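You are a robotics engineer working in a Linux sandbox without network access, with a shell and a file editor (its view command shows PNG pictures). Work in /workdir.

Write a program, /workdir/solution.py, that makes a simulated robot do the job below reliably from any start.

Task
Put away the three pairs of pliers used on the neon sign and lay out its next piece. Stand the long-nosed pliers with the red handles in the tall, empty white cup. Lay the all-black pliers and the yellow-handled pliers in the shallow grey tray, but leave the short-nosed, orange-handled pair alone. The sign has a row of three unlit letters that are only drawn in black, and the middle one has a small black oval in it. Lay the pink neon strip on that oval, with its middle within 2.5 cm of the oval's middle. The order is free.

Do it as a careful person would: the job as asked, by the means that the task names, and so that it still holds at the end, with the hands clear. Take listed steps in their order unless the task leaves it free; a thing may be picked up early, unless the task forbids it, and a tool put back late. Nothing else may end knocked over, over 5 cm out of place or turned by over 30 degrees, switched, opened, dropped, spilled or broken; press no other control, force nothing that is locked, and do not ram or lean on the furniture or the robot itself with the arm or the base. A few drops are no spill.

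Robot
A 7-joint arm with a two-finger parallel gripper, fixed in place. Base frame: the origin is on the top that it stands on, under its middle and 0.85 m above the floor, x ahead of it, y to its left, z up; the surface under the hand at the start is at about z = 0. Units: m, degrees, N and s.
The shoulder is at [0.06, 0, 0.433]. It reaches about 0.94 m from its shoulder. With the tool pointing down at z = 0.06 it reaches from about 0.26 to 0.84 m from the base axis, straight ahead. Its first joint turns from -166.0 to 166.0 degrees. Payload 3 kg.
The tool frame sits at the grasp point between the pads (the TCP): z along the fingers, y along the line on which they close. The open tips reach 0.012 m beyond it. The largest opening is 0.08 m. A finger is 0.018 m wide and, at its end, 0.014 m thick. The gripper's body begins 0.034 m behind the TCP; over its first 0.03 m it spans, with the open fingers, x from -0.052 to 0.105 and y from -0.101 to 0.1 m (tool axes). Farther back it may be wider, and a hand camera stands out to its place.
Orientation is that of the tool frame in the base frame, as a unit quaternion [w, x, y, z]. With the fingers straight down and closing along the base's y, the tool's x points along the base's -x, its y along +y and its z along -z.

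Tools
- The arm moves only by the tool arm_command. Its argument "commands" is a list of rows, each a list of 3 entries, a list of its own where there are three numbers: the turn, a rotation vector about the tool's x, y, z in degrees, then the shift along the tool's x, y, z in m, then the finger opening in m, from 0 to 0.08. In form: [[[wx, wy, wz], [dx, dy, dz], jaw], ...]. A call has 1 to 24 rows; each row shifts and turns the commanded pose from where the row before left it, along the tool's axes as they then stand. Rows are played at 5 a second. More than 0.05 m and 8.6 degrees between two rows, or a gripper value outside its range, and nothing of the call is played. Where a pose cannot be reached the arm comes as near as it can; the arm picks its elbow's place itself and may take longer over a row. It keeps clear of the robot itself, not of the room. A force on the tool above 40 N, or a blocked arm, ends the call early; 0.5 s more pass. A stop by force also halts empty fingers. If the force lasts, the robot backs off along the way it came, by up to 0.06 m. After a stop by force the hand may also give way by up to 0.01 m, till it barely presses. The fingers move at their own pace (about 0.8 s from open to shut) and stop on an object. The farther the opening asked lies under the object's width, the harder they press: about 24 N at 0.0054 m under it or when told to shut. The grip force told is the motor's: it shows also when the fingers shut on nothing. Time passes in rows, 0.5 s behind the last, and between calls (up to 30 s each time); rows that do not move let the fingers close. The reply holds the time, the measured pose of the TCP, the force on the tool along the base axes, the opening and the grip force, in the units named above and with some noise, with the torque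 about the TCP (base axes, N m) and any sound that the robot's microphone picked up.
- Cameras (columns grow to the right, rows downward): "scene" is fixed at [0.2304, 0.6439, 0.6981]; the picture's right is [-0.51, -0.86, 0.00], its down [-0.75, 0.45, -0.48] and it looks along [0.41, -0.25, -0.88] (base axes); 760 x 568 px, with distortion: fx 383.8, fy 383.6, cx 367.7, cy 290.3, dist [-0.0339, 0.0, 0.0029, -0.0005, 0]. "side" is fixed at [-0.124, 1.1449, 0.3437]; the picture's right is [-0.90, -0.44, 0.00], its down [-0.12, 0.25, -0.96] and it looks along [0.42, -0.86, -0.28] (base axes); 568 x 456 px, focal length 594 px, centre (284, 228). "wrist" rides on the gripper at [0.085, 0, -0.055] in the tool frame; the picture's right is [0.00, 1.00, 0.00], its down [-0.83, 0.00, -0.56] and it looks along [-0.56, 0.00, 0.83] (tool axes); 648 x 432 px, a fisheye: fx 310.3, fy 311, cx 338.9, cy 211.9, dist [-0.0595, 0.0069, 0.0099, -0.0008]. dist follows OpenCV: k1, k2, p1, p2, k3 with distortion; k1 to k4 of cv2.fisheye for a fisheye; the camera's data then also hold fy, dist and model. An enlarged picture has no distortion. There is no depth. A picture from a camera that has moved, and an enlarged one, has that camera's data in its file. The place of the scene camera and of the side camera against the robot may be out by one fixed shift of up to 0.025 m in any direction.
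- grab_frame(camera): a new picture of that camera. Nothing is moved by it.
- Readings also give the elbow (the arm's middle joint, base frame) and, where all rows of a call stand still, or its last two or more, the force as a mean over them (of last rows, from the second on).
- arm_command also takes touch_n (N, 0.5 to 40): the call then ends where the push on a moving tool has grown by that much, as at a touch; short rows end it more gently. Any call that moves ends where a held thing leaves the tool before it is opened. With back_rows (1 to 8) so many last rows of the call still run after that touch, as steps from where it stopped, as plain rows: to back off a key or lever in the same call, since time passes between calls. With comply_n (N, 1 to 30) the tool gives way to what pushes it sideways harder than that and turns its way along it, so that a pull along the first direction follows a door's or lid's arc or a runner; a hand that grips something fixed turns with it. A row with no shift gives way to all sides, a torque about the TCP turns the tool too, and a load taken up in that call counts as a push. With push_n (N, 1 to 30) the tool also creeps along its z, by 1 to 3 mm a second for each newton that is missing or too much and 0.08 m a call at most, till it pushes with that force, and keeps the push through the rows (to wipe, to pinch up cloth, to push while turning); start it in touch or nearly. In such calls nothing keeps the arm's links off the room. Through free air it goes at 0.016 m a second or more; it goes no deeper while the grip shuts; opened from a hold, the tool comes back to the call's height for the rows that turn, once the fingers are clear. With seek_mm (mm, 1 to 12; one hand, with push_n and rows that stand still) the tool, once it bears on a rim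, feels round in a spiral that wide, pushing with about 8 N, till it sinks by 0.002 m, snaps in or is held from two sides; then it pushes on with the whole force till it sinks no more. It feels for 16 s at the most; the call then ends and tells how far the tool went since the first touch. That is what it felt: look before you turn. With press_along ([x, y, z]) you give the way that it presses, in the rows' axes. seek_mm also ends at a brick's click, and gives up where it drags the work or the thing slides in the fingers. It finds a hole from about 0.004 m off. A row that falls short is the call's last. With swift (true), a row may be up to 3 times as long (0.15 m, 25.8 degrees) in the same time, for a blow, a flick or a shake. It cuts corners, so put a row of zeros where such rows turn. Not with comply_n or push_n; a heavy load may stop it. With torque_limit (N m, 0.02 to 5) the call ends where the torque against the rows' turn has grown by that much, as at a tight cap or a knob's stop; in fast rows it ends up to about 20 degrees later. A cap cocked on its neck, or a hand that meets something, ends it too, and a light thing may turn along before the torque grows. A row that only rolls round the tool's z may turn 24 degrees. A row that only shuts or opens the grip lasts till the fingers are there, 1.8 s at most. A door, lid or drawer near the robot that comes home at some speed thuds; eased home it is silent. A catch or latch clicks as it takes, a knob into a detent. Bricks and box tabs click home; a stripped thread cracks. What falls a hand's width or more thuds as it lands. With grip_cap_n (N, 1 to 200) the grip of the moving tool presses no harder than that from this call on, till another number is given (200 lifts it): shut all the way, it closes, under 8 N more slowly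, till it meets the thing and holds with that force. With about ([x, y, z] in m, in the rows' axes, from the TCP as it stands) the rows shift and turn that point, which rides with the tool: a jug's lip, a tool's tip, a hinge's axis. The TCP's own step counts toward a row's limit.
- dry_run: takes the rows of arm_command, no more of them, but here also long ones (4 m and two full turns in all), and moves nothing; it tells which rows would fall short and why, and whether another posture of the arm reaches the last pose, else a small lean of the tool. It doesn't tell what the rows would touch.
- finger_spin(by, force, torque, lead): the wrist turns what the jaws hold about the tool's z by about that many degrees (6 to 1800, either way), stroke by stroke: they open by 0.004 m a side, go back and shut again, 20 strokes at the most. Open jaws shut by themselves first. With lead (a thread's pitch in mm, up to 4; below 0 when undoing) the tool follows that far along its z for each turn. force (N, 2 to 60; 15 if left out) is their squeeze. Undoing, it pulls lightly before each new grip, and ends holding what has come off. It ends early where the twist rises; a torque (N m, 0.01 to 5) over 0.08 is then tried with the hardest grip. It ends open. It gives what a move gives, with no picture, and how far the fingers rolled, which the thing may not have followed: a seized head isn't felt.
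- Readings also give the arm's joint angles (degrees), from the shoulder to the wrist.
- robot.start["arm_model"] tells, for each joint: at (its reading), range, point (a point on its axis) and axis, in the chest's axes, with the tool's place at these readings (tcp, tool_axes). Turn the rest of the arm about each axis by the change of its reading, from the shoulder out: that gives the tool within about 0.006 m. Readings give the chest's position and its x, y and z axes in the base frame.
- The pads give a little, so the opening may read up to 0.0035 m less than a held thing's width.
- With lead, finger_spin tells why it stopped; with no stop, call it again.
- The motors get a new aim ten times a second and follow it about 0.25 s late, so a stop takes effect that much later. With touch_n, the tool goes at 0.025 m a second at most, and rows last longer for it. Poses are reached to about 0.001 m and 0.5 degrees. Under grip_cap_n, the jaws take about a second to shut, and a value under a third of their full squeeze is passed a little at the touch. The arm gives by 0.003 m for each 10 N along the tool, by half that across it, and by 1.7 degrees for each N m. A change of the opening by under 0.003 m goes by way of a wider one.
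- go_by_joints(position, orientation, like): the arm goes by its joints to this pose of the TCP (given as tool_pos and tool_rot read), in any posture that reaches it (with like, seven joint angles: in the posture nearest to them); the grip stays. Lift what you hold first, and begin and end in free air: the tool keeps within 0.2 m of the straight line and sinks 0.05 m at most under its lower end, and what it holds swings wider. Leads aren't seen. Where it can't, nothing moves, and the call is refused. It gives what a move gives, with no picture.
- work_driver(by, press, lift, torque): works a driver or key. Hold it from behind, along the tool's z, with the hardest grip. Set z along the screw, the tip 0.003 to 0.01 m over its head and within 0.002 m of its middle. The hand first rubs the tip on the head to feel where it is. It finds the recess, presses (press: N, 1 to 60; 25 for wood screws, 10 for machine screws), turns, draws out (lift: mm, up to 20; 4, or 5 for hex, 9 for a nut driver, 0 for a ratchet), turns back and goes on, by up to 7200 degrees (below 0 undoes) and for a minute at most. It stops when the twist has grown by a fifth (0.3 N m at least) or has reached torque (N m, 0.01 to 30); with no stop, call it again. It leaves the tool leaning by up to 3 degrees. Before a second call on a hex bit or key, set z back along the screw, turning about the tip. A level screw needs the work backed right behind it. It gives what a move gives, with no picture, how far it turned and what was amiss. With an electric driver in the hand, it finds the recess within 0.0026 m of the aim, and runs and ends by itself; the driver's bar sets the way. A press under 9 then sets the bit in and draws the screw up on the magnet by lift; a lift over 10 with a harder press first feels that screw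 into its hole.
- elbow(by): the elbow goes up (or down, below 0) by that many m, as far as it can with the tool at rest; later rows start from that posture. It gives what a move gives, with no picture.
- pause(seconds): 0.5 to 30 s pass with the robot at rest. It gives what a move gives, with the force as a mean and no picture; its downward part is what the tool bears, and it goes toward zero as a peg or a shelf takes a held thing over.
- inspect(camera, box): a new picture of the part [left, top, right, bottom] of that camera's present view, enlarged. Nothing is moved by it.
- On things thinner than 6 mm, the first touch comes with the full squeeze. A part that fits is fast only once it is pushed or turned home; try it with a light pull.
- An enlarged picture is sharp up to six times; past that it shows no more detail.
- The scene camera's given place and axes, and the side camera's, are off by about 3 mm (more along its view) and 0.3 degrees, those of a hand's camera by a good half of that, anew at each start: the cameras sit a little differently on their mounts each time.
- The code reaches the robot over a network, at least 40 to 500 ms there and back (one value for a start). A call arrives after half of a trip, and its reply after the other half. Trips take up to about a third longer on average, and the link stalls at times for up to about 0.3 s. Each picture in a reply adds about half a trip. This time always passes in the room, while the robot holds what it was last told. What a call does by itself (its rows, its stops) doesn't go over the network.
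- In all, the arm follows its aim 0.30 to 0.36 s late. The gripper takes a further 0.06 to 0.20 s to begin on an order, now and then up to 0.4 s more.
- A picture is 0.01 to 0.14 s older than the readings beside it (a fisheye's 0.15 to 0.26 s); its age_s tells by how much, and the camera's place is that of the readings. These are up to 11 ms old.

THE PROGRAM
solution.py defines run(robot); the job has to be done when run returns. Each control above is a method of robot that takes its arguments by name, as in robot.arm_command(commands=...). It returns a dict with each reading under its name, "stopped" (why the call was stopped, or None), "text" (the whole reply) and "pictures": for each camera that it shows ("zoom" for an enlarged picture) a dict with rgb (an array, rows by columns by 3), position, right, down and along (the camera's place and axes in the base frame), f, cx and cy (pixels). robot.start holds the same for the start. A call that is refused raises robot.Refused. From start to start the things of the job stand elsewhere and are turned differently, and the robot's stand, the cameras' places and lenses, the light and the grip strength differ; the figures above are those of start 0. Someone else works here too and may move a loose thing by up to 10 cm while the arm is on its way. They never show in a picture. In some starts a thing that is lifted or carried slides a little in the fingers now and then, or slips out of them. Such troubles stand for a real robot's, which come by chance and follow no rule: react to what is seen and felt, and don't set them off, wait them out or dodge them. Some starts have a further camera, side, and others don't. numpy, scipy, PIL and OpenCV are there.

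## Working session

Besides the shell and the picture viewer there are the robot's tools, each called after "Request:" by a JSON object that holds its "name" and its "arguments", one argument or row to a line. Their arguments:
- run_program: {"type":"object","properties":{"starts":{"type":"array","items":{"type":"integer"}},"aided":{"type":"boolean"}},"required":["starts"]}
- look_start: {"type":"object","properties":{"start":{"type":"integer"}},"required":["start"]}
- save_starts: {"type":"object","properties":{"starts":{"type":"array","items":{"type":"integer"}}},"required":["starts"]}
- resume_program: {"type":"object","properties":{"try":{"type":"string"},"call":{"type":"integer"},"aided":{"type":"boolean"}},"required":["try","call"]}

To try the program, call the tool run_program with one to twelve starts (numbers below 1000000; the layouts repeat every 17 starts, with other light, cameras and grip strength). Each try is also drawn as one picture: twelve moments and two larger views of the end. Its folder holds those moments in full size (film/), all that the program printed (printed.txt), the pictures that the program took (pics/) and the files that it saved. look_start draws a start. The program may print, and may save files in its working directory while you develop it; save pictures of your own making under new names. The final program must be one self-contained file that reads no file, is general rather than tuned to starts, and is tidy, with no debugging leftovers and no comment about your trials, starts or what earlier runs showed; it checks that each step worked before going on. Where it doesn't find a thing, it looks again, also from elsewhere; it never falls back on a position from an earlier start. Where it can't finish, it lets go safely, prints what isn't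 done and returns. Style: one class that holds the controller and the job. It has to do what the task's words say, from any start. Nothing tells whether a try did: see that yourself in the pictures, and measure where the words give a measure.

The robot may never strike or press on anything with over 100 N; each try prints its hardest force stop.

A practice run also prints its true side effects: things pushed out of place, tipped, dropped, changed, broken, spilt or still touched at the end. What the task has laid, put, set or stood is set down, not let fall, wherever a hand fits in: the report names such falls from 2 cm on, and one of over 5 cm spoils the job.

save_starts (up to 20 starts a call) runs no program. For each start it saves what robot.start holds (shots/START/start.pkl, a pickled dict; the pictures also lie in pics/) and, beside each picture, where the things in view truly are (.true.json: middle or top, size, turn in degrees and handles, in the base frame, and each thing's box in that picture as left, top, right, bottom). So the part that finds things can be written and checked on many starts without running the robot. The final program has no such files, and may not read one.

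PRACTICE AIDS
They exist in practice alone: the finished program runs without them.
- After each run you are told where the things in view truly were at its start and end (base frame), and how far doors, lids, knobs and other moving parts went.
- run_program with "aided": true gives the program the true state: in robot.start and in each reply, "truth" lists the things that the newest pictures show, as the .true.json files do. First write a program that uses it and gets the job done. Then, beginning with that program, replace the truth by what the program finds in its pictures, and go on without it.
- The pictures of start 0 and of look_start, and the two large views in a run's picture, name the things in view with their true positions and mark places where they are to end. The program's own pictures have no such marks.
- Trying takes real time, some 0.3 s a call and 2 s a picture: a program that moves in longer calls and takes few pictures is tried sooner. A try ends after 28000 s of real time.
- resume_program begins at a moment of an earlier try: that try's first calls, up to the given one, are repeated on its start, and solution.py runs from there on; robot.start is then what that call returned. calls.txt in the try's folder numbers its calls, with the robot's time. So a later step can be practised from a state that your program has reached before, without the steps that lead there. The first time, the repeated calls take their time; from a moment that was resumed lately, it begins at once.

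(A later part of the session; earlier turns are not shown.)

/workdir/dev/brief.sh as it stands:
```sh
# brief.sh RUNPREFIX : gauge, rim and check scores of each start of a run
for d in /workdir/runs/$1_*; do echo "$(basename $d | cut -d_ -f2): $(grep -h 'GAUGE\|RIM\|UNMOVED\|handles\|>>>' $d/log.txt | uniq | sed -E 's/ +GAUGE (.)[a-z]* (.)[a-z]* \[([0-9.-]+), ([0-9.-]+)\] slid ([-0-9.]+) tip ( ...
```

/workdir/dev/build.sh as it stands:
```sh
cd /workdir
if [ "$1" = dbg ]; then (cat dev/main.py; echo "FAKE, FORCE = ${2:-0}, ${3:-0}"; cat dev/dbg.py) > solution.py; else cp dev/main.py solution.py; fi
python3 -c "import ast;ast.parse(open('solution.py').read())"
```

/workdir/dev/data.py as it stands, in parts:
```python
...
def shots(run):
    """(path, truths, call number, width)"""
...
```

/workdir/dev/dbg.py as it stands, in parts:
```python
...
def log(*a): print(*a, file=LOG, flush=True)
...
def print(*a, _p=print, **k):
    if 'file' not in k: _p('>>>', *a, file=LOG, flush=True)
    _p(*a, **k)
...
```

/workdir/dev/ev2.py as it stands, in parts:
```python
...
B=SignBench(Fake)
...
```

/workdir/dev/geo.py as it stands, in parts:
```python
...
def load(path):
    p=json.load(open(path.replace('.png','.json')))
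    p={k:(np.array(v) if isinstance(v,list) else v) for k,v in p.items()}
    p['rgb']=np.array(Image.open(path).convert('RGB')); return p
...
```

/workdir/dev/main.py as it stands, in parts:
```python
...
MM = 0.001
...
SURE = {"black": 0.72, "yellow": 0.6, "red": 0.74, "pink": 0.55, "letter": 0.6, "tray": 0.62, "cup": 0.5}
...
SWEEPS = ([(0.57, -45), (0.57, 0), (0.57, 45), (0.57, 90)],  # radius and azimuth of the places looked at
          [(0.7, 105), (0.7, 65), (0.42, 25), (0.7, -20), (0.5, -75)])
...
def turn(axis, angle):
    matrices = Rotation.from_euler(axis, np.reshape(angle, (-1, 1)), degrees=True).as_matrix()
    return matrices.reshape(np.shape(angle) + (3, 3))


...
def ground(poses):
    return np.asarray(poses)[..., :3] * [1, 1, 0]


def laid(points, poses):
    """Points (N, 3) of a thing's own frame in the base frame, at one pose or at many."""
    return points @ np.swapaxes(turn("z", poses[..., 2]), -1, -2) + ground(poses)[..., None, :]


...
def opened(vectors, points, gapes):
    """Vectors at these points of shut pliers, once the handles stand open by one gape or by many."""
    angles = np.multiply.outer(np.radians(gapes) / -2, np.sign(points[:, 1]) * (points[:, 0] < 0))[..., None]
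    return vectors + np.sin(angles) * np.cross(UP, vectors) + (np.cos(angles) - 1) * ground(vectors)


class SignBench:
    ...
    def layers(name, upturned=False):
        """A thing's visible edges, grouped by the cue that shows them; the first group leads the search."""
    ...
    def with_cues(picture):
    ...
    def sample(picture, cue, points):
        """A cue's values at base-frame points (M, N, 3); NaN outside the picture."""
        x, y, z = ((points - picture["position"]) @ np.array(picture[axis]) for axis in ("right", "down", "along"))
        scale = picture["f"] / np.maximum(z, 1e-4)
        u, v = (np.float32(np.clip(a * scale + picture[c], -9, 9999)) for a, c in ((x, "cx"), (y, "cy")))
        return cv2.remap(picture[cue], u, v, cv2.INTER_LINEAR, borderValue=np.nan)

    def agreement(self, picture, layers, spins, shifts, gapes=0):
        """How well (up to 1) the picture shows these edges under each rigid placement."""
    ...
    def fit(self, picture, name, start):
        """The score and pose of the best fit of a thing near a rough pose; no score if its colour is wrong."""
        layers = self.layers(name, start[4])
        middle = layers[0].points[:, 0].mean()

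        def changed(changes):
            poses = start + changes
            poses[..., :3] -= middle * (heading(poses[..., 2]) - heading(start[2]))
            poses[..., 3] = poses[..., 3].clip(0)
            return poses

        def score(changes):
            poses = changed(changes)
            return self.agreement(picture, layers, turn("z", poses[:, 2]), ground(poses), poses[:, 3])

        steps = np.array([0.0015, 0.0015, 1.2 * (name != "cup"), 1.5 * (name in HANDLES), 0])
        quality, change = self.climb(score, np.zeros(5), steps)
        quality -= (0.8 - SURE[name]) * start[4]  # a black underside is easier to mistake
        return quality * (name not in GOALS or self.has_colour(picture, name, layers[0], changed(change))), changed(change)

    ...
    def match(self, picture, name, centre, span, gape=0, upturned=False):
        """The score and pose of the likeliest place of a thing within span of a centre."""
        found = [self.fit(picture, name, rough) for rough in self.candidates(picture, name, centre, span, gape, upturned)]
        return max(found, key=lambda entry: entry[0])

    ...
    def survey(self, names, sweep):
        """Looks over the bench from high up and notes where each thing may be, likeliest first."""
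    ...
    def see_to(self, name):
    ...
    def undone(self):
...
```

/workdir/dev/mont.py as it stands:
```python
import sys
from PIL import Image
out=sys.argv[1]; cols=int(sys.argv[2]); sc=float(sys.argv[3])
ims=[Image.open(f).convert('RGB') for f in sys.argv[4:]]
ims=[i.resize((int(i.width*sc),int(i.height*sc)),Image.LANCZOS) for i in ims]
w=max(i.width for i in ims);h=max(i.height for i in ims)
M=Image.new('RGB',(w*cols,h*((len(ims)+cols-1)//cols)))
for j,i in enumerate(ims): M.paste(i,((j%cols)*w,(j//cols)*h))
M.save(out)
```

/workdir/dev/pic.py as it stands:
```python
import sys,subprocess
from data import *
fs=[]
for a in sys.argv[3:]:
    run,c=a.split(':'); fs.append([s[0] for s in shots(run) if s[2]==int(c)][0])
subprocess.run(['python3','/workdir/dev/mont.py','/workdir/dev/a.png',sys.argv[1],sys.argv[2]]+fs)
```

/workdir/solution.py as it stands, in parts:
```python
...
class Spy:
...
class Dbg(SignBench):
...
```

```bash
cd /workdir && sh dev/brief.sh 017 | cut -c1-420; sh dev/story.sh 017_start113 48 150 | cut -c1-200
```

```text
start111: bg:.65,.7,1,0 UtT.44 bh:.66,.77,0,1 yg:.51,.56,4,0 UtT.44 yh:.57,.61,-3,0 h0 rg:.8,.87,-1,0 rh:.9,.91,-1,0 R.7 h.112 pg:.77,.79,1,0 UlT.65 ph:.75,.78,2,0 h.111 >>> All done. 
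start112: bg:.72,.77,1,0 UtT.53 bh:.72,.75,-1,0 yg:.57,.58,2,0 [y slipped] yg:.61,.64,3,0 UtT.58 yh:.6,.64,2,0 h0 rg:.9,.91,-3,0 rh:.94,.94,-1,0 R.73 h.105 pg:.68,.74,1,0 UlT.64 ph:.71,.76,1,0 h.105 >>> All done. 
start113: bg:.64,.68,0,0 UtT.4 bh:.66,.73,-1,0 yg:.58,.6,-1,0 [y slipped] yg:.21,.47,-0,-11 [y slipped] [y found] h0 [r round] h0 rg:.89,.91,2,0 rh:.91,.91,3,0 R.73 h.192 pg:.74,.83,2,-4 UlT.64 ph:.8,.83,0,0 [p way] UlT.67 ph:.76,.79,1,0 h.198 [y found] h.201 [y found] h.197 >>> Not done: yellow pliers into the tray 
start114: bg:.65,.72,-1,0 UtT.43 bh:.66,.74,0,2 yg:.38,.57,6,2 UtT.58 yh:.53,.63,2,-2 h0 rg:.8,.87,-3,0 rh:.89,.91,0,0 R.7 h.116 pg:.77,.8,2,0 UlT.65 ph:.78,.78,2,0 h.12 >>> All done. 
start115: bg:.64,.68,4,0 UtT.58 bh:.63,.69,-6,0 yg:.57,.57,3,0 UtT.46 yh:.58,.6,3,0 h0 rg:.92,.92,-2,0 rh:.94,.94,-1,0 R.77 h.198 pg:.73,.79,6,0 UlT.7 ph:.68,.76,6,0 h.201 >>> All done. 
start116: bg:.67,.72,3,0 UtT.55 bh:.68,.72,5,0 yg:.59,.6,2,0 UtT.57 yh:.62,.64,-3,0 h0 rg:.9,.91,-0,0 rh:.94,.94,-1,0 R.72 h.119 [p round] pg:.71,.77,2,0 UlT.67 ph:.72,.77,2,0 h.118 >>> All done. 
start117: bg:.58,.63,-1,0 UtT.44 bh:.77,.8,-1,0 yg:.56,.58,4,0 UtT.55 yh:.62,.65,1,0 h0 rg:.92,.92,-2,0 [r slipped] h0 rg:.92,.92,-2,0 rh:.91,.91,-1,0 R.71 h.115 pg:.68,.75,10,0 UlT.64 ph:.55,.74,6,-8 h.118 >>> All done. 
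start118: bg:.64,.64,2,0 UtT.57 bh:.65,.71,-2,0 yg:.53,.61,-0,0 UtT.57 yh:.63,.64,0,0 h0 rg:.92,.92,-1,0 rh:.94,.94,0,0 R.76 h.115 pg:.7,.75,6,0 UlT.61 ph:.7,.76,6,0 h.117 >>> All done. 
start124: bg:.62,.67,-1,0 UtT.66 bh:.81,.83,-2,0 yg:.52,.61,5,1 [y slipped] yg:.61,.64,-0,0 [y slipped] yg:.65,.65,2,0 [y slipped] yg:.63,.67,4,0 [y slipped] yg:.61,.63,3,0 [y slipped] yg:.6,.62,1,0 UtT.48 yh:.53,.6,-0,0 h0 rg:.92,.92,-0,0 rh:.89,.91,1,0 R.77 h.116 pg:.69,.73,9,0 [p slipped] pg:.65,.7,9,0 UlT.62 ph:.64,.7,8,0 h.119 >>> All done. 
#51 see yellow:0.74@0.558,0.049,113,g0 red:0.95@0.452,0.085,258,g1
GRASP yellow [-0.037,0.0,0.0,0.0,0.0496,0.0596,0.017,0.0]
#56 see yellow:0.68@0.562,0.049,110,g0
GRASP yellow [-0.032,0.0,0.0,0.0,0.0489,0.0591,0.017,0.0]
#59 touch [0.5735,0.0207,0.0163]
GAUGE yellow grip [0.58,0.6] slid -1.0 tip 0.0 sunk 0.0
#65 arm t=166.7 [0.5405, 0.1641, 0.1124] w 0.0001 g10.7 stopped in row 8: the held thing left the tool F[-0.7, 1.7, -1.1
>>> yellow pliers into the tray: it slipped out of the fingers
#70 see yellow:0.8@0.538,0.038,109,g0 red:0.95@0.452,0.084,258,g1
GRASP yellow [-0.037,0.0,0.0,0.0,0.0496,0.0599,0.017,0.0]
#75 see yellow:0.71@0.539,0.043,109,g4
GRASP yellow [-0.037,0.0,0.0,0.0,0.0496,0.0624,0.017,0.0]
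#78 touch [0.5509,0.0089,0.0164]
GAUGE yellow grip [0.21,0.47] slid -0.0 tip -11.0 sunk -4.0
#84 arm t=215.6 [0.4631, 0.448, 0.116] w 0.0 g15.8 stopped in row 17: the held thing left the tool F[-0.7, 0.1, 0.6] 
>>> yellow pliers into the tray: it slipped out of the fingers
#89 see yellow:0.48@0.486,0.342,161,g5
#94 see yellow:0.0@0.531,-0.147,33,g1
#99 see yellow:0.43@0.488,0.340,160,g0
#104 see yellow:0.24@0.448,0.133,77,g0
#114 see yellow:0.5@0.485,0.339,158,g0
#121 see yellow:0.4@0.488,0.342,159,g0
#124 see yellow:0.4@0.489,0.339,159,g0
#131 see yellow:0.5@0.485,0.338,159,g0
#134 see yellow:0.46@0.487,0.336,162,g0
#144 see yellow:0.4@0.487,0.342,159,g0
#147 see yellow:0.43@0.487,0.342,161,g5
#150 see yellow:0.41@0.488,0.339,160,g0
```

```bash
cd /workdir && sh dev/story.sh 017_start124 48 175 | cut -c1-200
```

```text
#50 see yellow:0.77@0.360,-0.431,65,g0 red:0.96@0.308,-0.331,213,g0
GRASP yellow [-0.032,0.0,0.0,0.0,0.0489,0.0569,0.017,0.0]
#55 see yellow:0.67@0.360,-0.430,66,g0
GRASP yellow [-0.032,0.0,0.0,0.0,0.0489,0.0591,0.017,0.0]
#58 touch [0.3474,-0.4596,0.0164]
GAUGE yellow grip [0.52,0.61] slid 5.0 tip 1.0 sunk 0.0
#64 arm t=160.8 [0.5522, -0.2003, 0.1087] w 0.0 g23.4 stopped in row 13: the held thing left the tool F[0.3, 0.5, -0.4] 
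>>> yellow pliers into the tray: it slipped out of the fingers
#69 see yellow:0.82@0.470,-0.292,55,g0 red:0.95@0.307,-0.331,213,g0 pink:0.93@0.514,-0.047,45,g0
GRASP yellow [-0.037,0.0,0.0,0.0,0.0496,0.0596,0.017,0.0]
#74 see yellow:0.72@0.470,-0.291,55,g0
GRASP yellow [-0.037,0.0,0.0,0.0,0.0496,0.0598,0.017,0.0]
#77 touch [0.449,-0.3217,0.0163]
GAUGE yellow grip [0.61,0.64] slid -0.0 tip 0.0 sunk 0.0
#82 arm t=203.3 [0.4505, -0.3204, 0.0478] w 0.0 g23.8 stopped in row 4: the held thing left the tool F[0.5, -0.1, -0.9] 
>>> yellow pliers into the tray: it slipped out of the fingers
#87 see yellow:0.75@0.469,-0.291,55,g0 red:0.95@0.307,-0.331,213,g0 pink:0.93@0.514,-0.047,45,g0
GRASP yellow [-0.037,0.0,0.0,0.0,0.0496,0.0596,0.017,0.0]
#92 see yellow:0.72@0.468,-0.293,54,g1
GRASP yellow [-0.037,0.0,0.0,0.0,0.0496,0.0605,0.017,0.0]
#95 touch [0.4448,-0.3233,0.0162]
GAUGE yellow grip [0.65,0.65] slid 2.0 tip 0.0 sunk 0.0
#101 arm t=249.0 [0.5187, -0.2267, 0.109] w 0.0 g19.4 stopped in row 8: the held thing left the tool F[-0.2, 1.1, -0.5] 
>>> yellow pliers into the tray: it slipped out of the fingers
#106 see yellow:0.81@0.461,-0.295,54,g0 red:0.95@0.307,-0.331,213,g0
GRASP yellow [-0.052,0.0,0.0,0.0,0.0508,0.0608,0.017,0.0]
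#111 see yellow:0.7@0.461,-0.296,54,g1
GRASP yellow [-0.052,0.0,0.0,0.0,0.0508,0.062,0.017,0.0]
#114 touch [0.4304,-0.3385,0.0165]
GAUGE yellow grip [0.63,0.67] slid 4.0 tip 0.0 sunk 0.0
#119 arm t=292.8 [0.4303, -0.337, 0.0458] w 0.0001 g24.9 stopped in row 4: the held thing left the tool F[0.8, 0.5, 0.6]
>>> yellow pliers into the tray: it slipped out of the fingers
#124 see yellow:0.74@0.457,-0.294,56,g0 red:0.95@0.307,-0.331,213,g0
GRASP yellow [-0.062,0.0,0.0,0.0,0.0508,0.0608,0.017,0.0]
#129 see yellow:0.68@0.459,-0.296,54,g1
GRASP yellow [-0.062,0.0,0.0,0.0,0.0508,0.0621,0.017,0.0]
#132 touch [0.4225,-0.3451,0.0164]
GAUGE yellow grip [0.61,0.63] slid 3.0 tip 0.0 sunk 0.0
#138 arm t=340.4 [0.7172, 0.0512, 0.1082] w 0.0 g25.4 stopped in row 18: the held thing left the tool F[-0.3, 0.1, 0.8] 
>>> yellow pliers into the tray: it slipped out of the fingers
#143 see yellow:0.78@0.677,-0.036,29,g0 tray:0.84@0.751,0.168,135,g0 black:0.0@0.798,0.159,347,g0 pink:0.93@0.514,-0.047,44,g0
GRASP yellow [-0.037,0.0,0.0,0.0,0.0496,0.0596,0.017,0.0]
#148 see yellow:0.72@0.681,-0.036,28,g1
GRASP yellow [-0.037,0.0,0.0,0.0,0.0496,0.0608,0.017,0.0]
#151 touch [0.6497,-0.0528,0.0166]
GAUGE yellow grip [0.6,0.62] slid 1.0 tip 0.0 sunk 0.0
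UNMOVED tray True 0.48
GAUGE yellow held [0.53,0.6] slid -0.0 tip 0.0 sunk 0.0
#161 touch [0.7856,0.1028,0.0165]
#170 see tray:0.87@0.750,0.169,135,g0 yellow:0.74@0.812,0.117,19,g0
DONE? yellow True
#174 see cup:0.65@0.347,0.388,0,g0
DONE handles 0.0
DONE? red False
```

```bash
cd /workdir/dev && python3 pic.py 3 0.65 017_start113:75 017_start113:82 017_start113:89 017_start113:99 017_start113:114 017_start113:131; awk '/^#84 /,/^#95 /' ../runs/017_start113/log.txt | cut -c1-160
```

```text
#84 arm t=215.6 [0.4631, 0.448, 0.116] w 0.0 g15.8 stopped in row 17: the held thing left the tool F[-0.7, 0.1, 0.6] 
>>> yellow pliers into the tray: it slipped out of the fingers
#85 arm t=217.6 [0.4645, 0.4456, 0.116] w 0.0798   
#86 arm t=219.3 [0.4622, 0.445, 0.248] w 0.0798   
#87 go_ t=223.2 [0.4972, 0.3862, 0.2492] w 0.0798   [41.5, 29.8, -0.1, 101.7, 0.2, 68.5, -0.3]
#89 PIC
   match yellow 0 0.00 [0.5482, 0.1906, 169.0366, 0.0, 0.0]
   match yellow 0 0.43 [0.486, 0.3418, 159.5022, 0.0, 1.0]
   match yellow 8 0.00 [0.4858, 0.3419, 159.9519, 5.766, 0.0]
   match yellow 8 0.48 [0.486, 0.3419, 161.2455, 5.211, 1.0]
   match yellow 16 0.00 [0.5516, 0.1868, 177.4354, 16.1976, 0.0]
   match yellow 16 0.00 [0.3784, 0.4561, 71.6807, 13.1639, 1.0]
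   match yellow 24 0.00 [0.5526, 0.1869, 178.155, 23.2845, 0.0]
   match yellow 24 0.00 [0.3958, 0.4769, 71.5232, 22.982, 1.0]
   match yellow 32 0.00 [0.5536, 0.1877, 177.3079, 32.4782, 0.0]
   match yellow 32 0.00 [0.4351, 0.5154, 67.713, 31.5992, 1.0]
#90 arm t=231.5 [0.4984, 0.3842, 0.2883] w 0.0798   
#91 go_ t=233.6 [0.5635, 0.0452, 0.287] w 0.0798   [4.9, 14.6, 0.3, 119.3, -0.1, 66.0, -0.1]
#92 arm t=236.1 [0.5642, 0.0466, 0.2498] w 0.0798   
#94 PIC
   match yellow 0 0.00 [0.5306, -0.1467, 32.5112, 0.9333, 0.0]
   match yellow 0 0.00 [0.4475, 0.1124, 255.3472, 0.0, 1.0]
   match yellow 8 0.00 [0.5273, -0.1477, 35.541, 11.2217, 0.0]
   match yellow 8 0.00 [0.5305, -0.1482, 30.1303, 10.1461, 1.0]
   match yellow 16 0.00 [0.5265, -0.1486, 36.1386, 14.8671, 0.0]
   match yellow 16 0.00 [0.5279, -0.1488, 34.3988, 17.3098, 1.0]
   match yellow 24 0.00 [0.5257, -0.1495, 33.1734, 24.9686, 0.0]
   match yellow 24 0.00 [0.5623, -0.1533, 23.0706, 24.0268, 1.0]
   match yellow 32 0.00 [0.5258, -0.1497, 35.0388, 29.6102, 0.0]
   match yellow 32 0.00 [0.5257, -0.1506, 39.1105, 29.1787, 1.0]
#95 arm t=244.2 [0.5645, 0.0456, 0.29] w 0.0798   
```

View /workdir/dev/a.png

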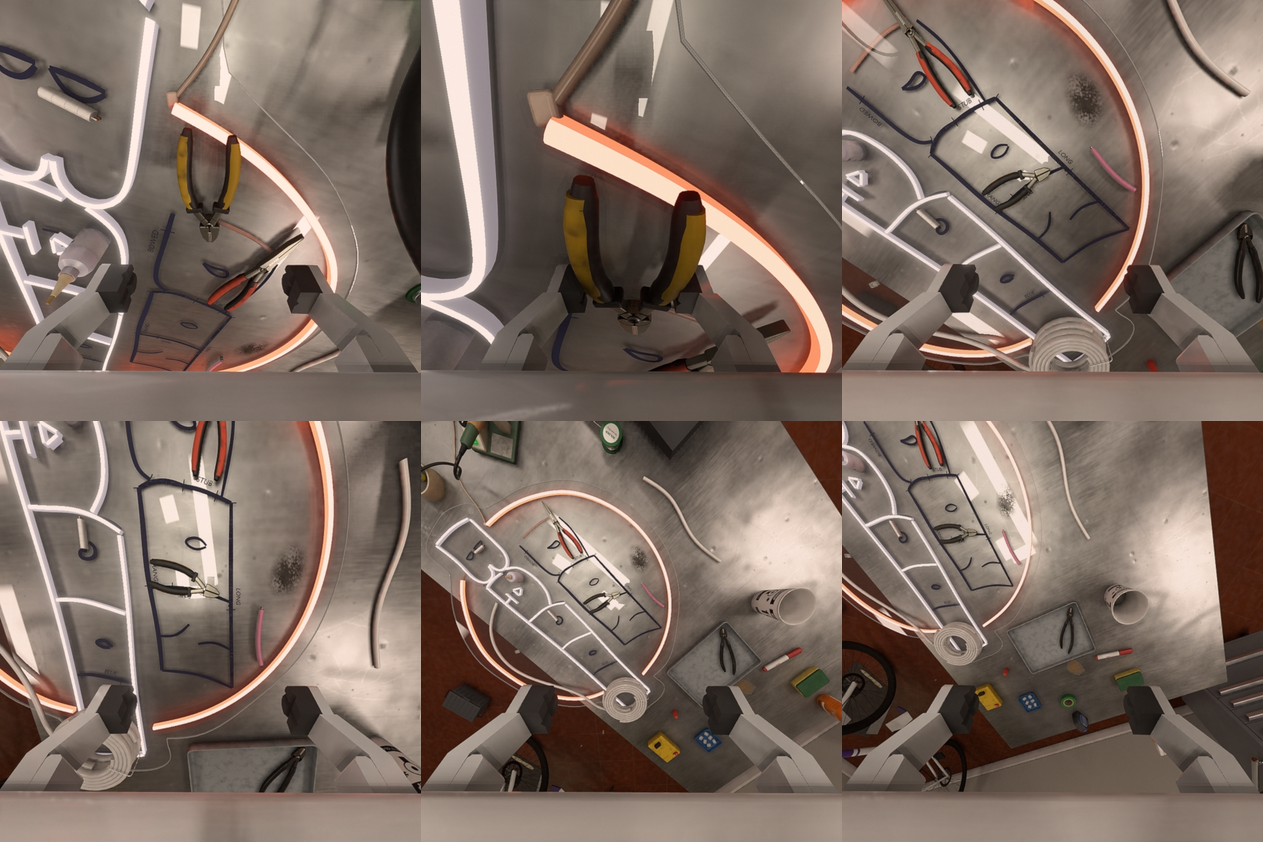

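```bash
cd /workdir/dev && cat > t9.py <<'E'
from ev2 import *
tiles=[]
S={s[2]:s for s in shots('017_start113')}
for n in (89,99,114,131):
    p=B.with_cues(load(S[n][0]));pose=np.array([.486,.3419,160.5,3,1])
    q,pose=B.fit(p,'yellow',pose)
    L=B.layers('yellow',True)
    print(n,round(q,2),pose.round(3),[round(B.agreement(p,[l],turn('z',pose[2:3]),ground(pose)[None],pose[3:4])[0],2) for l in L],[round(l.weights.sum()) for l in L])
    x,y=np.meshgrid(np.arange(-110,40,.4),np.arange(-50,50,.4))
    pts=laid(np.c_[x.ravel(),y.ravel(),np.full(x.size,11.)]*MM,pose).reshape(*x.shape,3)
    im=np.dstack([B.sample({**p,'c':np.float32(p['rgb'][...,k])},'c',pts) for k in (2,1,0)]);im=np.uint8(np.nan_to_num(im)*1.3).copy() if 0 else np.uint8(np.clip(np.nan_to_num(im)*1.3,0,255)).copy()
    im2=im.copy()
    for l in L:
        for a in opened(l.points,l.points,pose[3]): cv2.circle(im2,(int((a[0]/MM+110)/.4),int((a[1]/MM+50)/.4)),1,(0,255,0))
    tiles.append(np.vstack([im,im2]))
cv2.imwrite('a.png',np.hstack(tiles))
E
python3 t9.py; grep -l "1.0\]$" ../runs/*/log.txt | head -0; grep -E "GRASP|GAUGE" ../runs/0*/log.txt | head -0; for f in ../runs/*/log.txt; do n=$(grep -E "TRUE (yellow|red|black|pink) .*, 1[5-8][0-9]\.0\] rel" $f | head -1); [ -n "$n" ] && echo "$f $n"; done
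```

```text
89 0.48 [  0.486   0.342 161.214   5.412   1.   ] [np.float64(0.72), np.float64(0.42), np.float64(0.82)] [100, 42, 50]
99 0.43 [  0.488   0.34  159.599   0.      1.   ] [np.float64(0.7), np.float64(0.49), np.float64(0.62)] [100, 42, 50]
114 0.5 [  0.486   0.337 160.401   0.      1.   ] [np.float64(0.91), np.float64(0.54), np.float64(0.42)] [100, 42, 50]
131 0.45 [  0.484   0.34  162.152   2.132   1.   ] [np.float64(0.73), np.float64(0.46), np.float64(0.65)] [100, 42, 50]
../runs/011_start1/log.txt       TRUE red [0.247, 0.58, 0.005, -70.0, 180.0] rel 0.3408
../runs/011_start2/log.txt       TRUE red [0.279, 0.54, 0.005, -94.0, 180.0] rel 0.2715
../runs/012_start2/log.txt       TRUE red [0.419, 0.059, 0.009, -78.0, 180.0] rel 0.2147
../runs/012_start5/log.txt       TRUE red [0.362, -0.15, 0.009, -142.0, 180.0] rel 0.2697
../runs/015_start35/log.txt       TRUE red [0.28, 0.402, 0.007, -68.0, 179.0] rel 0.3289
```

View /workdir/dev/a.png

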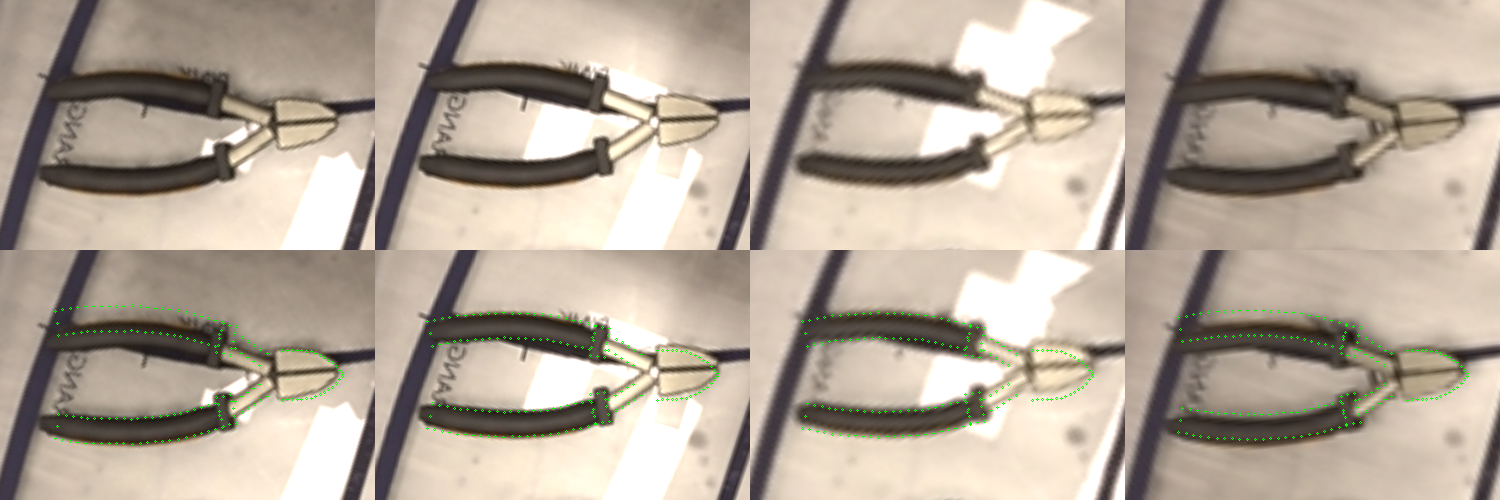

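```bash
cd /workdir && cp dev/main.py dev/main_017.py && sed -i 's/quality -= (0.8 - SURE\[name\]) \* start\[4\]/quality -= 0.02 * start[4]/' dev/main.py && sh dev/build.sh dbg && cat >> solution.py <<'E'

import pickle
_run = run
def run(robot):
    print(list(robot.start))
    GOALS_ORDER = ['yellow']
    b = Dbg(Spy(robot)); b.robot.b = b
    b.homes['yellow'] = np.array([.56, .05, 110, 0, 0])
    b.survey(list(SURE), SWEEPS[0])
    b.see_to('yellow')
    print(b.undone())
E
sed -n 84,86p runs/017_start113/calls.txt
```

```text
84 215.6 s arm_command
85 217.6 s arm_command
86 219.3 s arm_command
```

Request:
{"name": "resume_program", "arguments": {
  "try": "017_start113",
  "call": 85,
  "aided": true
}}

```text
start 113: the program ran to its end; ended at 478 s after 98 calls; force stops 0; side effects: pliers yellow tipped; picture: runs/018_start113/film.png
truly, at the start (base frame, m): long nose pliers middle [0.45, 0.106, 0.009], turned -104.0 degrees; white pen cup top [0.159, 0.692, 0.004], turned 98.0 degrees; black side pliers middle [0.528, 0.093, 0.009], turned 87.0 degrees; tray for cut strokes top [0.412, 0.75, 0.003], turned 90.0 degrees; yellow and black pliers middle [0.578, 0.021, 0.009], turned 113.0 degrees; pink neon piece middle [0.397, 0.428, 0.01], turned 90.0 degrees; upper letter outline top [0.485, 0.293, 0.004], turned 90.0 degrees; moving handle of the long nose pliers middle [0.47, 0.122, 0.009], turned to 0.0 degrees (shut 0.0, open 32.0); moving handle of the black side pliers middle [0.51, 0.094, 0.009], turned to 0.0 degrees (shut 0.0, open 32.0); soldering iron middle [0.398, -0.123, 0.107], turned -54.0 degrees; moving handle of the yellow and black pliers middle [0.563, 0.008, 0.009], turned to -0.0 degrees (shut 0.0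, open 32.0); glue bottle middle [0.65, 0.1, 0.044], turned 110.0 degrees; longer bendable neon piece middle [0.666, 0.232, 0.01], turned 84.0 degrees; shorter bendable neon piece middle [0.654, -0.028, 0.01], turned -10.0 degrees; segment middle [0.667, 0.245, 0.01], turned to 0.0 degrees (shut -60.0, open 60.0); segment middle [0.664, -0.029, 0.01], turned to -0.0 degrees (shut -60.0, open 60.0)
truly, at the end (base frame, m): long nose pliers middle [0.45, 0.106, 0.009], turned -104.0 degrees; white pen cup top [0.159, 0.692, 0.004], turned 98.0 degrees; black side pliers middle [0.343, 0.748, 0.009], turned -120.0 degrees; tray for cut strokes top [0.412, 0.75, 0.003], turned 90.0 degrees; yellow and black pliers middle [0.417, 0.699, 0.009], turned -152.0 degrees; pink neon piece middle [0.397, 0.428, 0.01], turned 90.0 degrees; upper letter outline top [0.485, 0.293, 0.004], turned 90.0 degrees; moving handle of the black side pliers middle [0.359, 0.739, 0.009], turned to 0.0 degrees (shut 0.0, open 32.0); marker pen middle [0.23, 0.9, 0.009], turned 170.0 degrees; moving handle of the yellow and black pliers middle [0.413, 0.719, 0.009], turned to -0.0 degrees (shut 0.0, open 32.0)
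truly, parts that move: moving handle of the long nose pliers turns from 0 (shut) to 32 (open) degrees: 0 at the start, 0 to 0 on the way, 0 at the end; moving handle of the black side pliers turns from 0 (shut) to 32 (open) degrees: 0 at the start, 0 to 0 on the way, 0 at the end; moving handle of the yellow and black pliers turns from 0 (shut) to 32 (open) degrees: -0 at the start, -0 to 0.2 on the way, -0 at the end; segment turns from -60 (shut) to 60 (open) degrees: 0 at the start, 0 to 0 on the way, 0 at the end; segment turns from -60 (shut) to 60 (open) degrees: -0 at the start, -0 to -0 on the way, -0 at the end; segment turns from -60 (shut) to 60 (open) degrees: 0 at the start, 0 to 0 on the way, 0 at the end; temperature dial turns from 0 (shut) to 270 (open) degrees: 180 at the start, 180 to 180 on the way, 180 at the end; segment turns from -60 (shut) to 60 (open) degrees: 0 at the start, 0 to 0 on the way, 0 at the end
['stopped', 'text', 'time_s', 'tool_pos', 'tool_rot', 'force', 'mean force', 'torque', 'width', 'grip_force', 'joint angles', 'elbow', "joints allow a turn about the tool's z of", 'chest position', 'chest axes', 'truth', 'pictures', 'arm_model']
yellow pliers into the tray: the fingers did not get round it
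['red', 'pink']
```

```bash
cd /workdir && cp dev/main_017.py dev/main.py && sh dev/build.sh && python3 - <<'E'
import glob,re,json
for f in sorted(glob.glob('runs/*/log.txt')):
    L=open(f).read().split('\n');fake=False
    for i,l in enumerate(L):
        if 'FAKE DROP' in l: fake=True
        m=re.match(r'>>> (\w+) .*slipped',l)
        if m:
            prev=[x for x in L[:i] if re.match(r'#\d+ arm',x)][-1]
            z=re.search(r'\[(.*?)\]',prev)[1]
            end=next((j for j in range(i,len(L)) if 'GRASP '+m[1] in L[j]),min(len(L),i+60))
            start=max(j for j in range(i) if L[j]==prev)
            T=[x for x in L[start:end] if 'TRUE '+m[1] in x]
            print(f[5:-8],'FAKE' if fake else 'real',m[1],z,'->',re.search(r'\[.*?\]',T[-1])[0] if T else '?')
            fake=False
E
```

```text
008_start11 real red 0.1492, 0.7004, 0.3243 -> [0.26, 0.421, 0.005, -126.0, 6.0]
009_start0 real red 0.4725, 0.0734, 0.0409 -> ?
009_start0 real red 0.475, 0.0733, 0.0361 -> ?
009_start5 real black 0.3725, -0.3684, 0.1399 -> [0.714, -0.157, 0.039, 10.0, 23.0]
009_start5 real red 0.383, -0.2858, 0.0657 -> ?
010_start5 real black 0.6279, -0.0482, 0.1118 -> [0.521, -0.178, 0.009, 18.0, 0.0]
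010_start5 real yellow 0.4503, -0.2775, 0.1125 -> [0.374, -0.419, 0.009, 64.0, 0.0]
011_start1 real black 0.5235, 0.0495, 0.0482 -> ?
011_start1 FAKE black 0.5034, 0.2204, 0.1092 -> [0.522, 0.135, 0.009, 103.0, 0.0]
011_start1 FAKE black 0.4118, 0.6235, 0.1224 -> [0.442, 0.589, 0.02, -174.0, 37.0]
011_start1 real black 0.4474, 0.1125, 0.111 -> ?
011_start1 FAKE yellow 0.4833, 0.422, 0.1108 -> [0.51, 0.319, 0.009, 147.0, 0.0]
011_start1 FAKE yellow 0.4669, 0.5582, 0.1098 -> [0.469, 0.531, 0.016, 57.0, 18.0]
011_start1 FAKE red 0.3192, 0.5243, 0.2076 -> [0.313, 0.427, 0.007, -107.0, 8.0]
011_start1 FAKE red 0.2771, 0.6428, 0.3386 -> [0.247, 0.58, 0.005, -70.0, 180.0]
011_start1 FAKE pink 0.4949, 0.2206, 0.112 -> [0.492, 0.226, 0.01, 36.0, 0.0]
011_start2 FAKE black 0.4954, 0.2201, 0.1105 -> [0.515, 0.159, 0.009, 108.0, 0.0]
011_start2 FAKE black 0.4234, 0.6219, 0.1115 -> [0.453, 0.54, 0.015, 164.0, 11.0]
011_start2 real black 0.404, 0.6596, 0.1097 -> [0.409, 0.633, 0.009, -176.0, 0.0]
011_start2 FAKE red 0.275, 0.5217, 0.166 -> [0.294, 0.409, 0.007, -98.0, 1.0]
011_start2 real red 0.3093, 0.4732, 0.0691 -> ?
011_start2 FAKE red 0.1942, 0.6768, 0.2237 -> [0.279, 0.54, 0.005, -94.0, 180.0]
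011_start2 real pink 0.4005, 0.3821, 0.069 -> ?
011_start2 FAKE pink 0.4706, 0.2602, 0.1109 -> [0.424, 0.34, 0.01, 83.0, 0.0]
011_start2 FAKE pink 0.4835, 0.2125, 0.1107 -> [0.491, 0.225, 0.01, 39.0, 0.0]
011_start3 FAKE black 0.4941, 0.2228, 0.1109 -> [0.523, 0.135, 0.009, 103.0, 0.0]
011_start3 FAKE black 0.4119, 0.6314, 0.1098 -> [0.459, 0.553, 0.01, -169.0, 16.0]
011_start3 FAKE yellow 0.4836, 0.4244, 0.111 -> [0.51, 0.345, 0.009, 164.0, 0.0]
011_start3 FAKE yellow 0.4417, 0.6361, 0.1105 -> [0.457, 0.545, 0.017, -167.0, 19.0]
011_start3 FAKE red 0.2443, 0.539, 0.1796 -> [0.264, 0.425, 0.005, -94.0, 0.0]
011_start3 real red 0.2727, 0.4906, 0.0455 -> [0.262, 0.426, 0.005, -96.0, 0.0]
011_start3 FAKE red 0.1681, 0.6795, 0.3386 -> [0.165, 0.618, 0.005, -85.0, 0.0]
011_start3 FAKE pink 0.498, 0.2254, 0.1102 -> [0.488, 0.229, 0.01, 33.0, 0.0]
012_start1 real black 0.523, 0.0515, 0.0489 -> ?
012_start1 real yellow 0.5369, 0.1801, 0.1107 -> [0.563, 0.057, 0.009, 99.0, 0.0]
012_start1 real yellow 0.5159, 0.2981, 0.1103 -> [0.533, 0.167, 0.009, 123.0, 0.0]
012_start1 real red 0.3772, 0.2598, 0.1275 -> [0.446, 0.08, 0.009, -102.0, 0.0]
012_start1 real red 0.3813, 0.2626, 0.1271 -> [0.45, 0.087, 0.009, -97.0, 0.0]
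012_start1 real red 0.3731, 0.2828, 0.1304 -> [0.451, 0.094, 0.009, -94.0, 0.0]
012_start2 real black 0.4789, 0.2377, 0.1119 -> [0.52, 0.096, 0.009, 61.0, 0.0]
012_start2 real black 0.472, 0.2926, 0.1102 -> [0.51, 0.147, 0.009, 81.0, 0.0]
012_start2 real red 0.2143, 0.4087, 0.1733 -> [0.27, 0.236, 0.015, -54.0, 173.0]
012_start5 real black 0.6151, -0.0204, 0.1093 -> [0.512, -0.156, 0.009, 20.0, 0.0]
012_start5 real red 0.3763, 0.0636, 0.1731 -> [0.362, -0.15, 0.009, -142.0, 180.0]
013_start3 real pink 0.4968, 0.2226, 0.1119 -> [0.495, 0.232, 0.01, 39.0, 0.0]
013_start4 real pink 0.3982, 0.3341, 0.0468 -> [0.396, 0.332, 0.01, 93.0, 0.0]
013_start6 real yellow 0.5498, 0.0787, 0.1108 -> [0.58, -0.078, 0.009, 106.0, 0.0]
013_start6 real yellow 0.5697, -0.0736, 0.0469 -> ?
013_start6 real red 0.4711, 0.0683, 0.0503 -> ?
013_start6 real red 0.3748, 0.1819, 0.1242 -> [0.459, 0.009, 0.009, -99.0, 0.0]
013_start6 real pink 0.5257, 0.1885, 0.037 -> [0.473, 0.162, 0.01, 21.0, 0.0]
014_start14 real yellow 0.5264, 0.1243, 0.1111 -> [0.575, -0.026, 0.009, 113.0, 0.0]
014_start14 real pink 0.488, 0.2344, 0.1109 -> [0.454, 0.297, 0.01, 63.0, 0.0]
014_start16 real black 0.4863, 0.2635, 0.1087 -> [0.503, 0.109, 0.013, 67.0, 19.0]
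014_start16 real black 0.4321, 0.4172, 0.1108 -> [0.454, 0.339, 0.009, 119.0, 0.0]
014_start16 real red 0.3769, 0.2266, 0.1236 -> [0.448, 0.056, 0.009, -98.0, 0.0]
014_start16 real red 0.4606, 0.1215, 0.0501 -> [0.449, 0.058, 0.009, -98.0, 0.0]
014_start3 real black 0.5019, 0.1836, 0.1118 -> [0.524, 0.045, 0.009, 90.0, 0.0]
014_start3 real yellow 0.3647, 0.6839, 0.1118 -> [0.411, 0.735, 0.009, -135.0, 0.0]
015_start35 real red 0.314, 0.3533, 0.1627 -> [0.378, 0.176, 0.009, -91.0, 0.0]
015_start35 real red 0.2115, 0.5082, 0.3107 -> [0.28, 0.402, 0.007, -68.0, 179.0]
015_start35 real red 0.1969, 0.5376, 0.269 -> [0.249, 0.436, 0.005, -59.0, 180.0]
015_start35 real pink 0.4945, 0.2204, 0.1099 -> [0.496, 0.226, 0.01, 40.0, 0.0]
015_start6 real red 0.2082, 0.3878, 0.3072 -> [0.25, 0.185, 0.017, -8.0, 2.0]
015_start6 real pink 0.4407, 0.2624, 0.1108 -> [0.406, 0.321, 0.01, 91.0, 0.0]
016_start102 real yellow 0.5727, -0.0865, 0.0479 -> ?
016_start105 real yellow 0.5197, 0.1355, 0.1114 -> ?
016_start105 real yellow 0.5607, 0.0005, 0.0486 -> ?
016_start109 real red 0.2589, 0.3273, 0.1663 -> ?
016_start110 real red 0.3653, 0.305, 0.133 -> ?
017_start112 real yellow 0.4378, 0.4004, 0.11 -> ?
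017_start113 real yellow 0.5405, 0.1641, 0.1124 -> ?
017_start113 real yellow 0.4631, 0.448, 0.116 -> ?
017_start117 real red 0.2785, 0.3045, 0.164 -> ?
017_start124 real yellow 0.5522, -0.2003, 0.1087 -> ?
017_start124 real yellow 0.4505, -0.3204, 0.0478 -> ?
017_start124 real yellow 0.5187, -0.2267, 0.109 -> ?
017_start124 real yellow 0.4303, -0.337, 0.0458 -> ?
017_start124 real yellow 0.7172, 0.0512, 0.1082 -> ?
017_start124 real pink 0.4698, -0.2319, 0.109 -> ?
```

```bash
cd /workdir && python3 - <<'E'
import glob,re,json,collections
R=collections.defaultdict(list)
for f in sorted(glob.glob('runs/01[0-58]*/log.txt')):
    for l in open(f):
        m=re.search(r'TRUE (black|yellow|pink) (\[.*?\]) rel ([\d.]+)',l)
        if m:
            v=json.loads(m[2])
            if v[2]>0.085 and float(m[3])<0.07: R[m[1]].append((v[4],f[5:-8]))
for k,v in R.items(): print(k,len(v),sorted(v)[-8:])
E
grep -n "clearance\|CLEARANCE\|is_unmoved\|HOVER" dev/main.py
```

```text
black 63 [(20.0, '011_start2'), (20.0, '011_start2'), (20.0, '011_start2'), (20.0, '011_start2'), (21.0, '011_start2'), (21.0, '011_start2'), (21.0, '011_start2'), (21.0, '011_start2')]
yellow 72 [(10.0, '014_start12'), (10.0, '014_start3'), (19.0, '011_start1'), (19.0, '011_start1'), (19.0, '011_start1'), (19.0, '011_start1'), (85.0, '011_start3'), (172.0, '018_start113')]
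pink 47 [(1.0, '014_start11'), (1.0, '014_start13'), (1.0, '014_start14'), (1.0, '014_start14'), (1.0, '014_start3'), (6.0, '012_start5'), (8.0, '012_start2'), (10.0, '011_start2')]
54:HOVER, SWING_HEIGHT, EASY_REACH, BASE_ROOM = 0.11, 0.235, 0.765, 0.38
55:CLEARANCE = ([0.21, 0.3], [0.195, 0.093])  # free height needed, by distance from the cup
250:    def clearance(self, places):
253:        return np.interp(np.linalg.norm(ground(places) - cup, axis=1), *CLEARANCE)
286:        heights = self.clearance(places) - (load @ turns[:, 2].T).min(axis=0)
579:    def is_unmoved(self, picture, name):
649:        usable = self.reachable(places, axes, 0.015, HOVER, SWING_HEIGHT + 0.04)
721:            usable = self.reachable(places[k], leaning, heights, HOVER) & self.clear_of_cup(places[k], leaning)
752:                self.travel(place + HOVER * UP, axes)
768:        if not self.slide(place + HOVER * UP, axes):
795:        self.rise(HOVER)
817:            self.travel(plan.place + HOVER * UP, plan.axes)
819:            if looked_again or self.is_unmoved(picture, GOALS[name]):
824:            self.rise(HOVER)
855:                self.travel(plan.place + HOVER * UP, plan.axes)
```

```bash
cd /workdir && python3 - <<'E'
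import glob,re,json,collections
for f in sorted(glob.glob('runs/01[0-5]*/log.txt')):
    R=collections.defaultdict(list)
    for l in open(f):
        m=re.search(r'TRUE (black|yellow) (\[.*?\]) rel ([\d.]+)',l)
        if m:
            v=json.loads(m[2])
            if v[2]>0.085 and float(m[3])<0.07: R[m[1][0]].append(int(v[4]))
    print(f[5:-8],dict(R),end='; ')
E
```

```text
010_start0 {'b': [0, 1], 'y': [0, 0, 0]}; 010_start5 {'b': [0], 'y': [0, 0, 0, 10, 0]}; 011_start1 {'b': [0, 0], 'y': [0, 0, 19, 19, 19, 19]}; 011_start2 {'b': [1, 0, 8, 0, 1, 1, 1, 1, 20, 1, 1, 10, 17, 20, 21, 21, 21, 3, 1, 9, 2, 1, 1, 20, 1, 20, 21]}; 011_start3 {'b': [0, 0], 'y': [0, 0, 85]}; 012_start1 {'y': [1]}; 012_start2 {'b': [0, 0, 3, 1, 1, 1], 'y': [0, 1, 1, 1, 1]}; 012_start5 {'b': [0], 'y': [0, 10, 0]}; 013_start3 {'b': [2], 'y': [0]}; 013_start4 {'b': [0, 0], 'y': [1]}; 013_start6 {'b': [1], 'y': [0]}; 013_start7 {'b': [0], 'y': [0]}; 013_start8 {'b': [0], 'y': [0]}; 013_start9 {'b': [1], 'y': [1]}; 014_start10 {'b': [0], 'y': [0]}; 014_start11 {'b': [0], 'y': [4, 4, 2, 0, 0, 3, 4]}; 014_start12 {'b': [0], 'y': [0, 10, 4, 3, 10, 10, 4, 3]}; 014_start13 {'b': [0], 'y': [0, 0]}; 014_start14 {'b': [1], 'y': [1, 1, 1]}; 014_start15 {'b': [0], 'y': [0]}; 014_start16 {'b': [0], 'y': [0, 0]}; 014_start3 {'b': [0], 'y': [6, 7, 9, 9, 10, 5]}; 015_start22 {'b': [0], 'y': [0]}; 015_start28 {'b': [4, 4], 'y': [8, 8]}; 015_start35 {'b': [1], 'y': [0, 0]}; 015_start40 {'b': [1], 'y': [0]}; 015_start46 {'b': [0], 'y': [1]}; 015_start6 {'b': [1], 'y': [1, 1]}; 
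```

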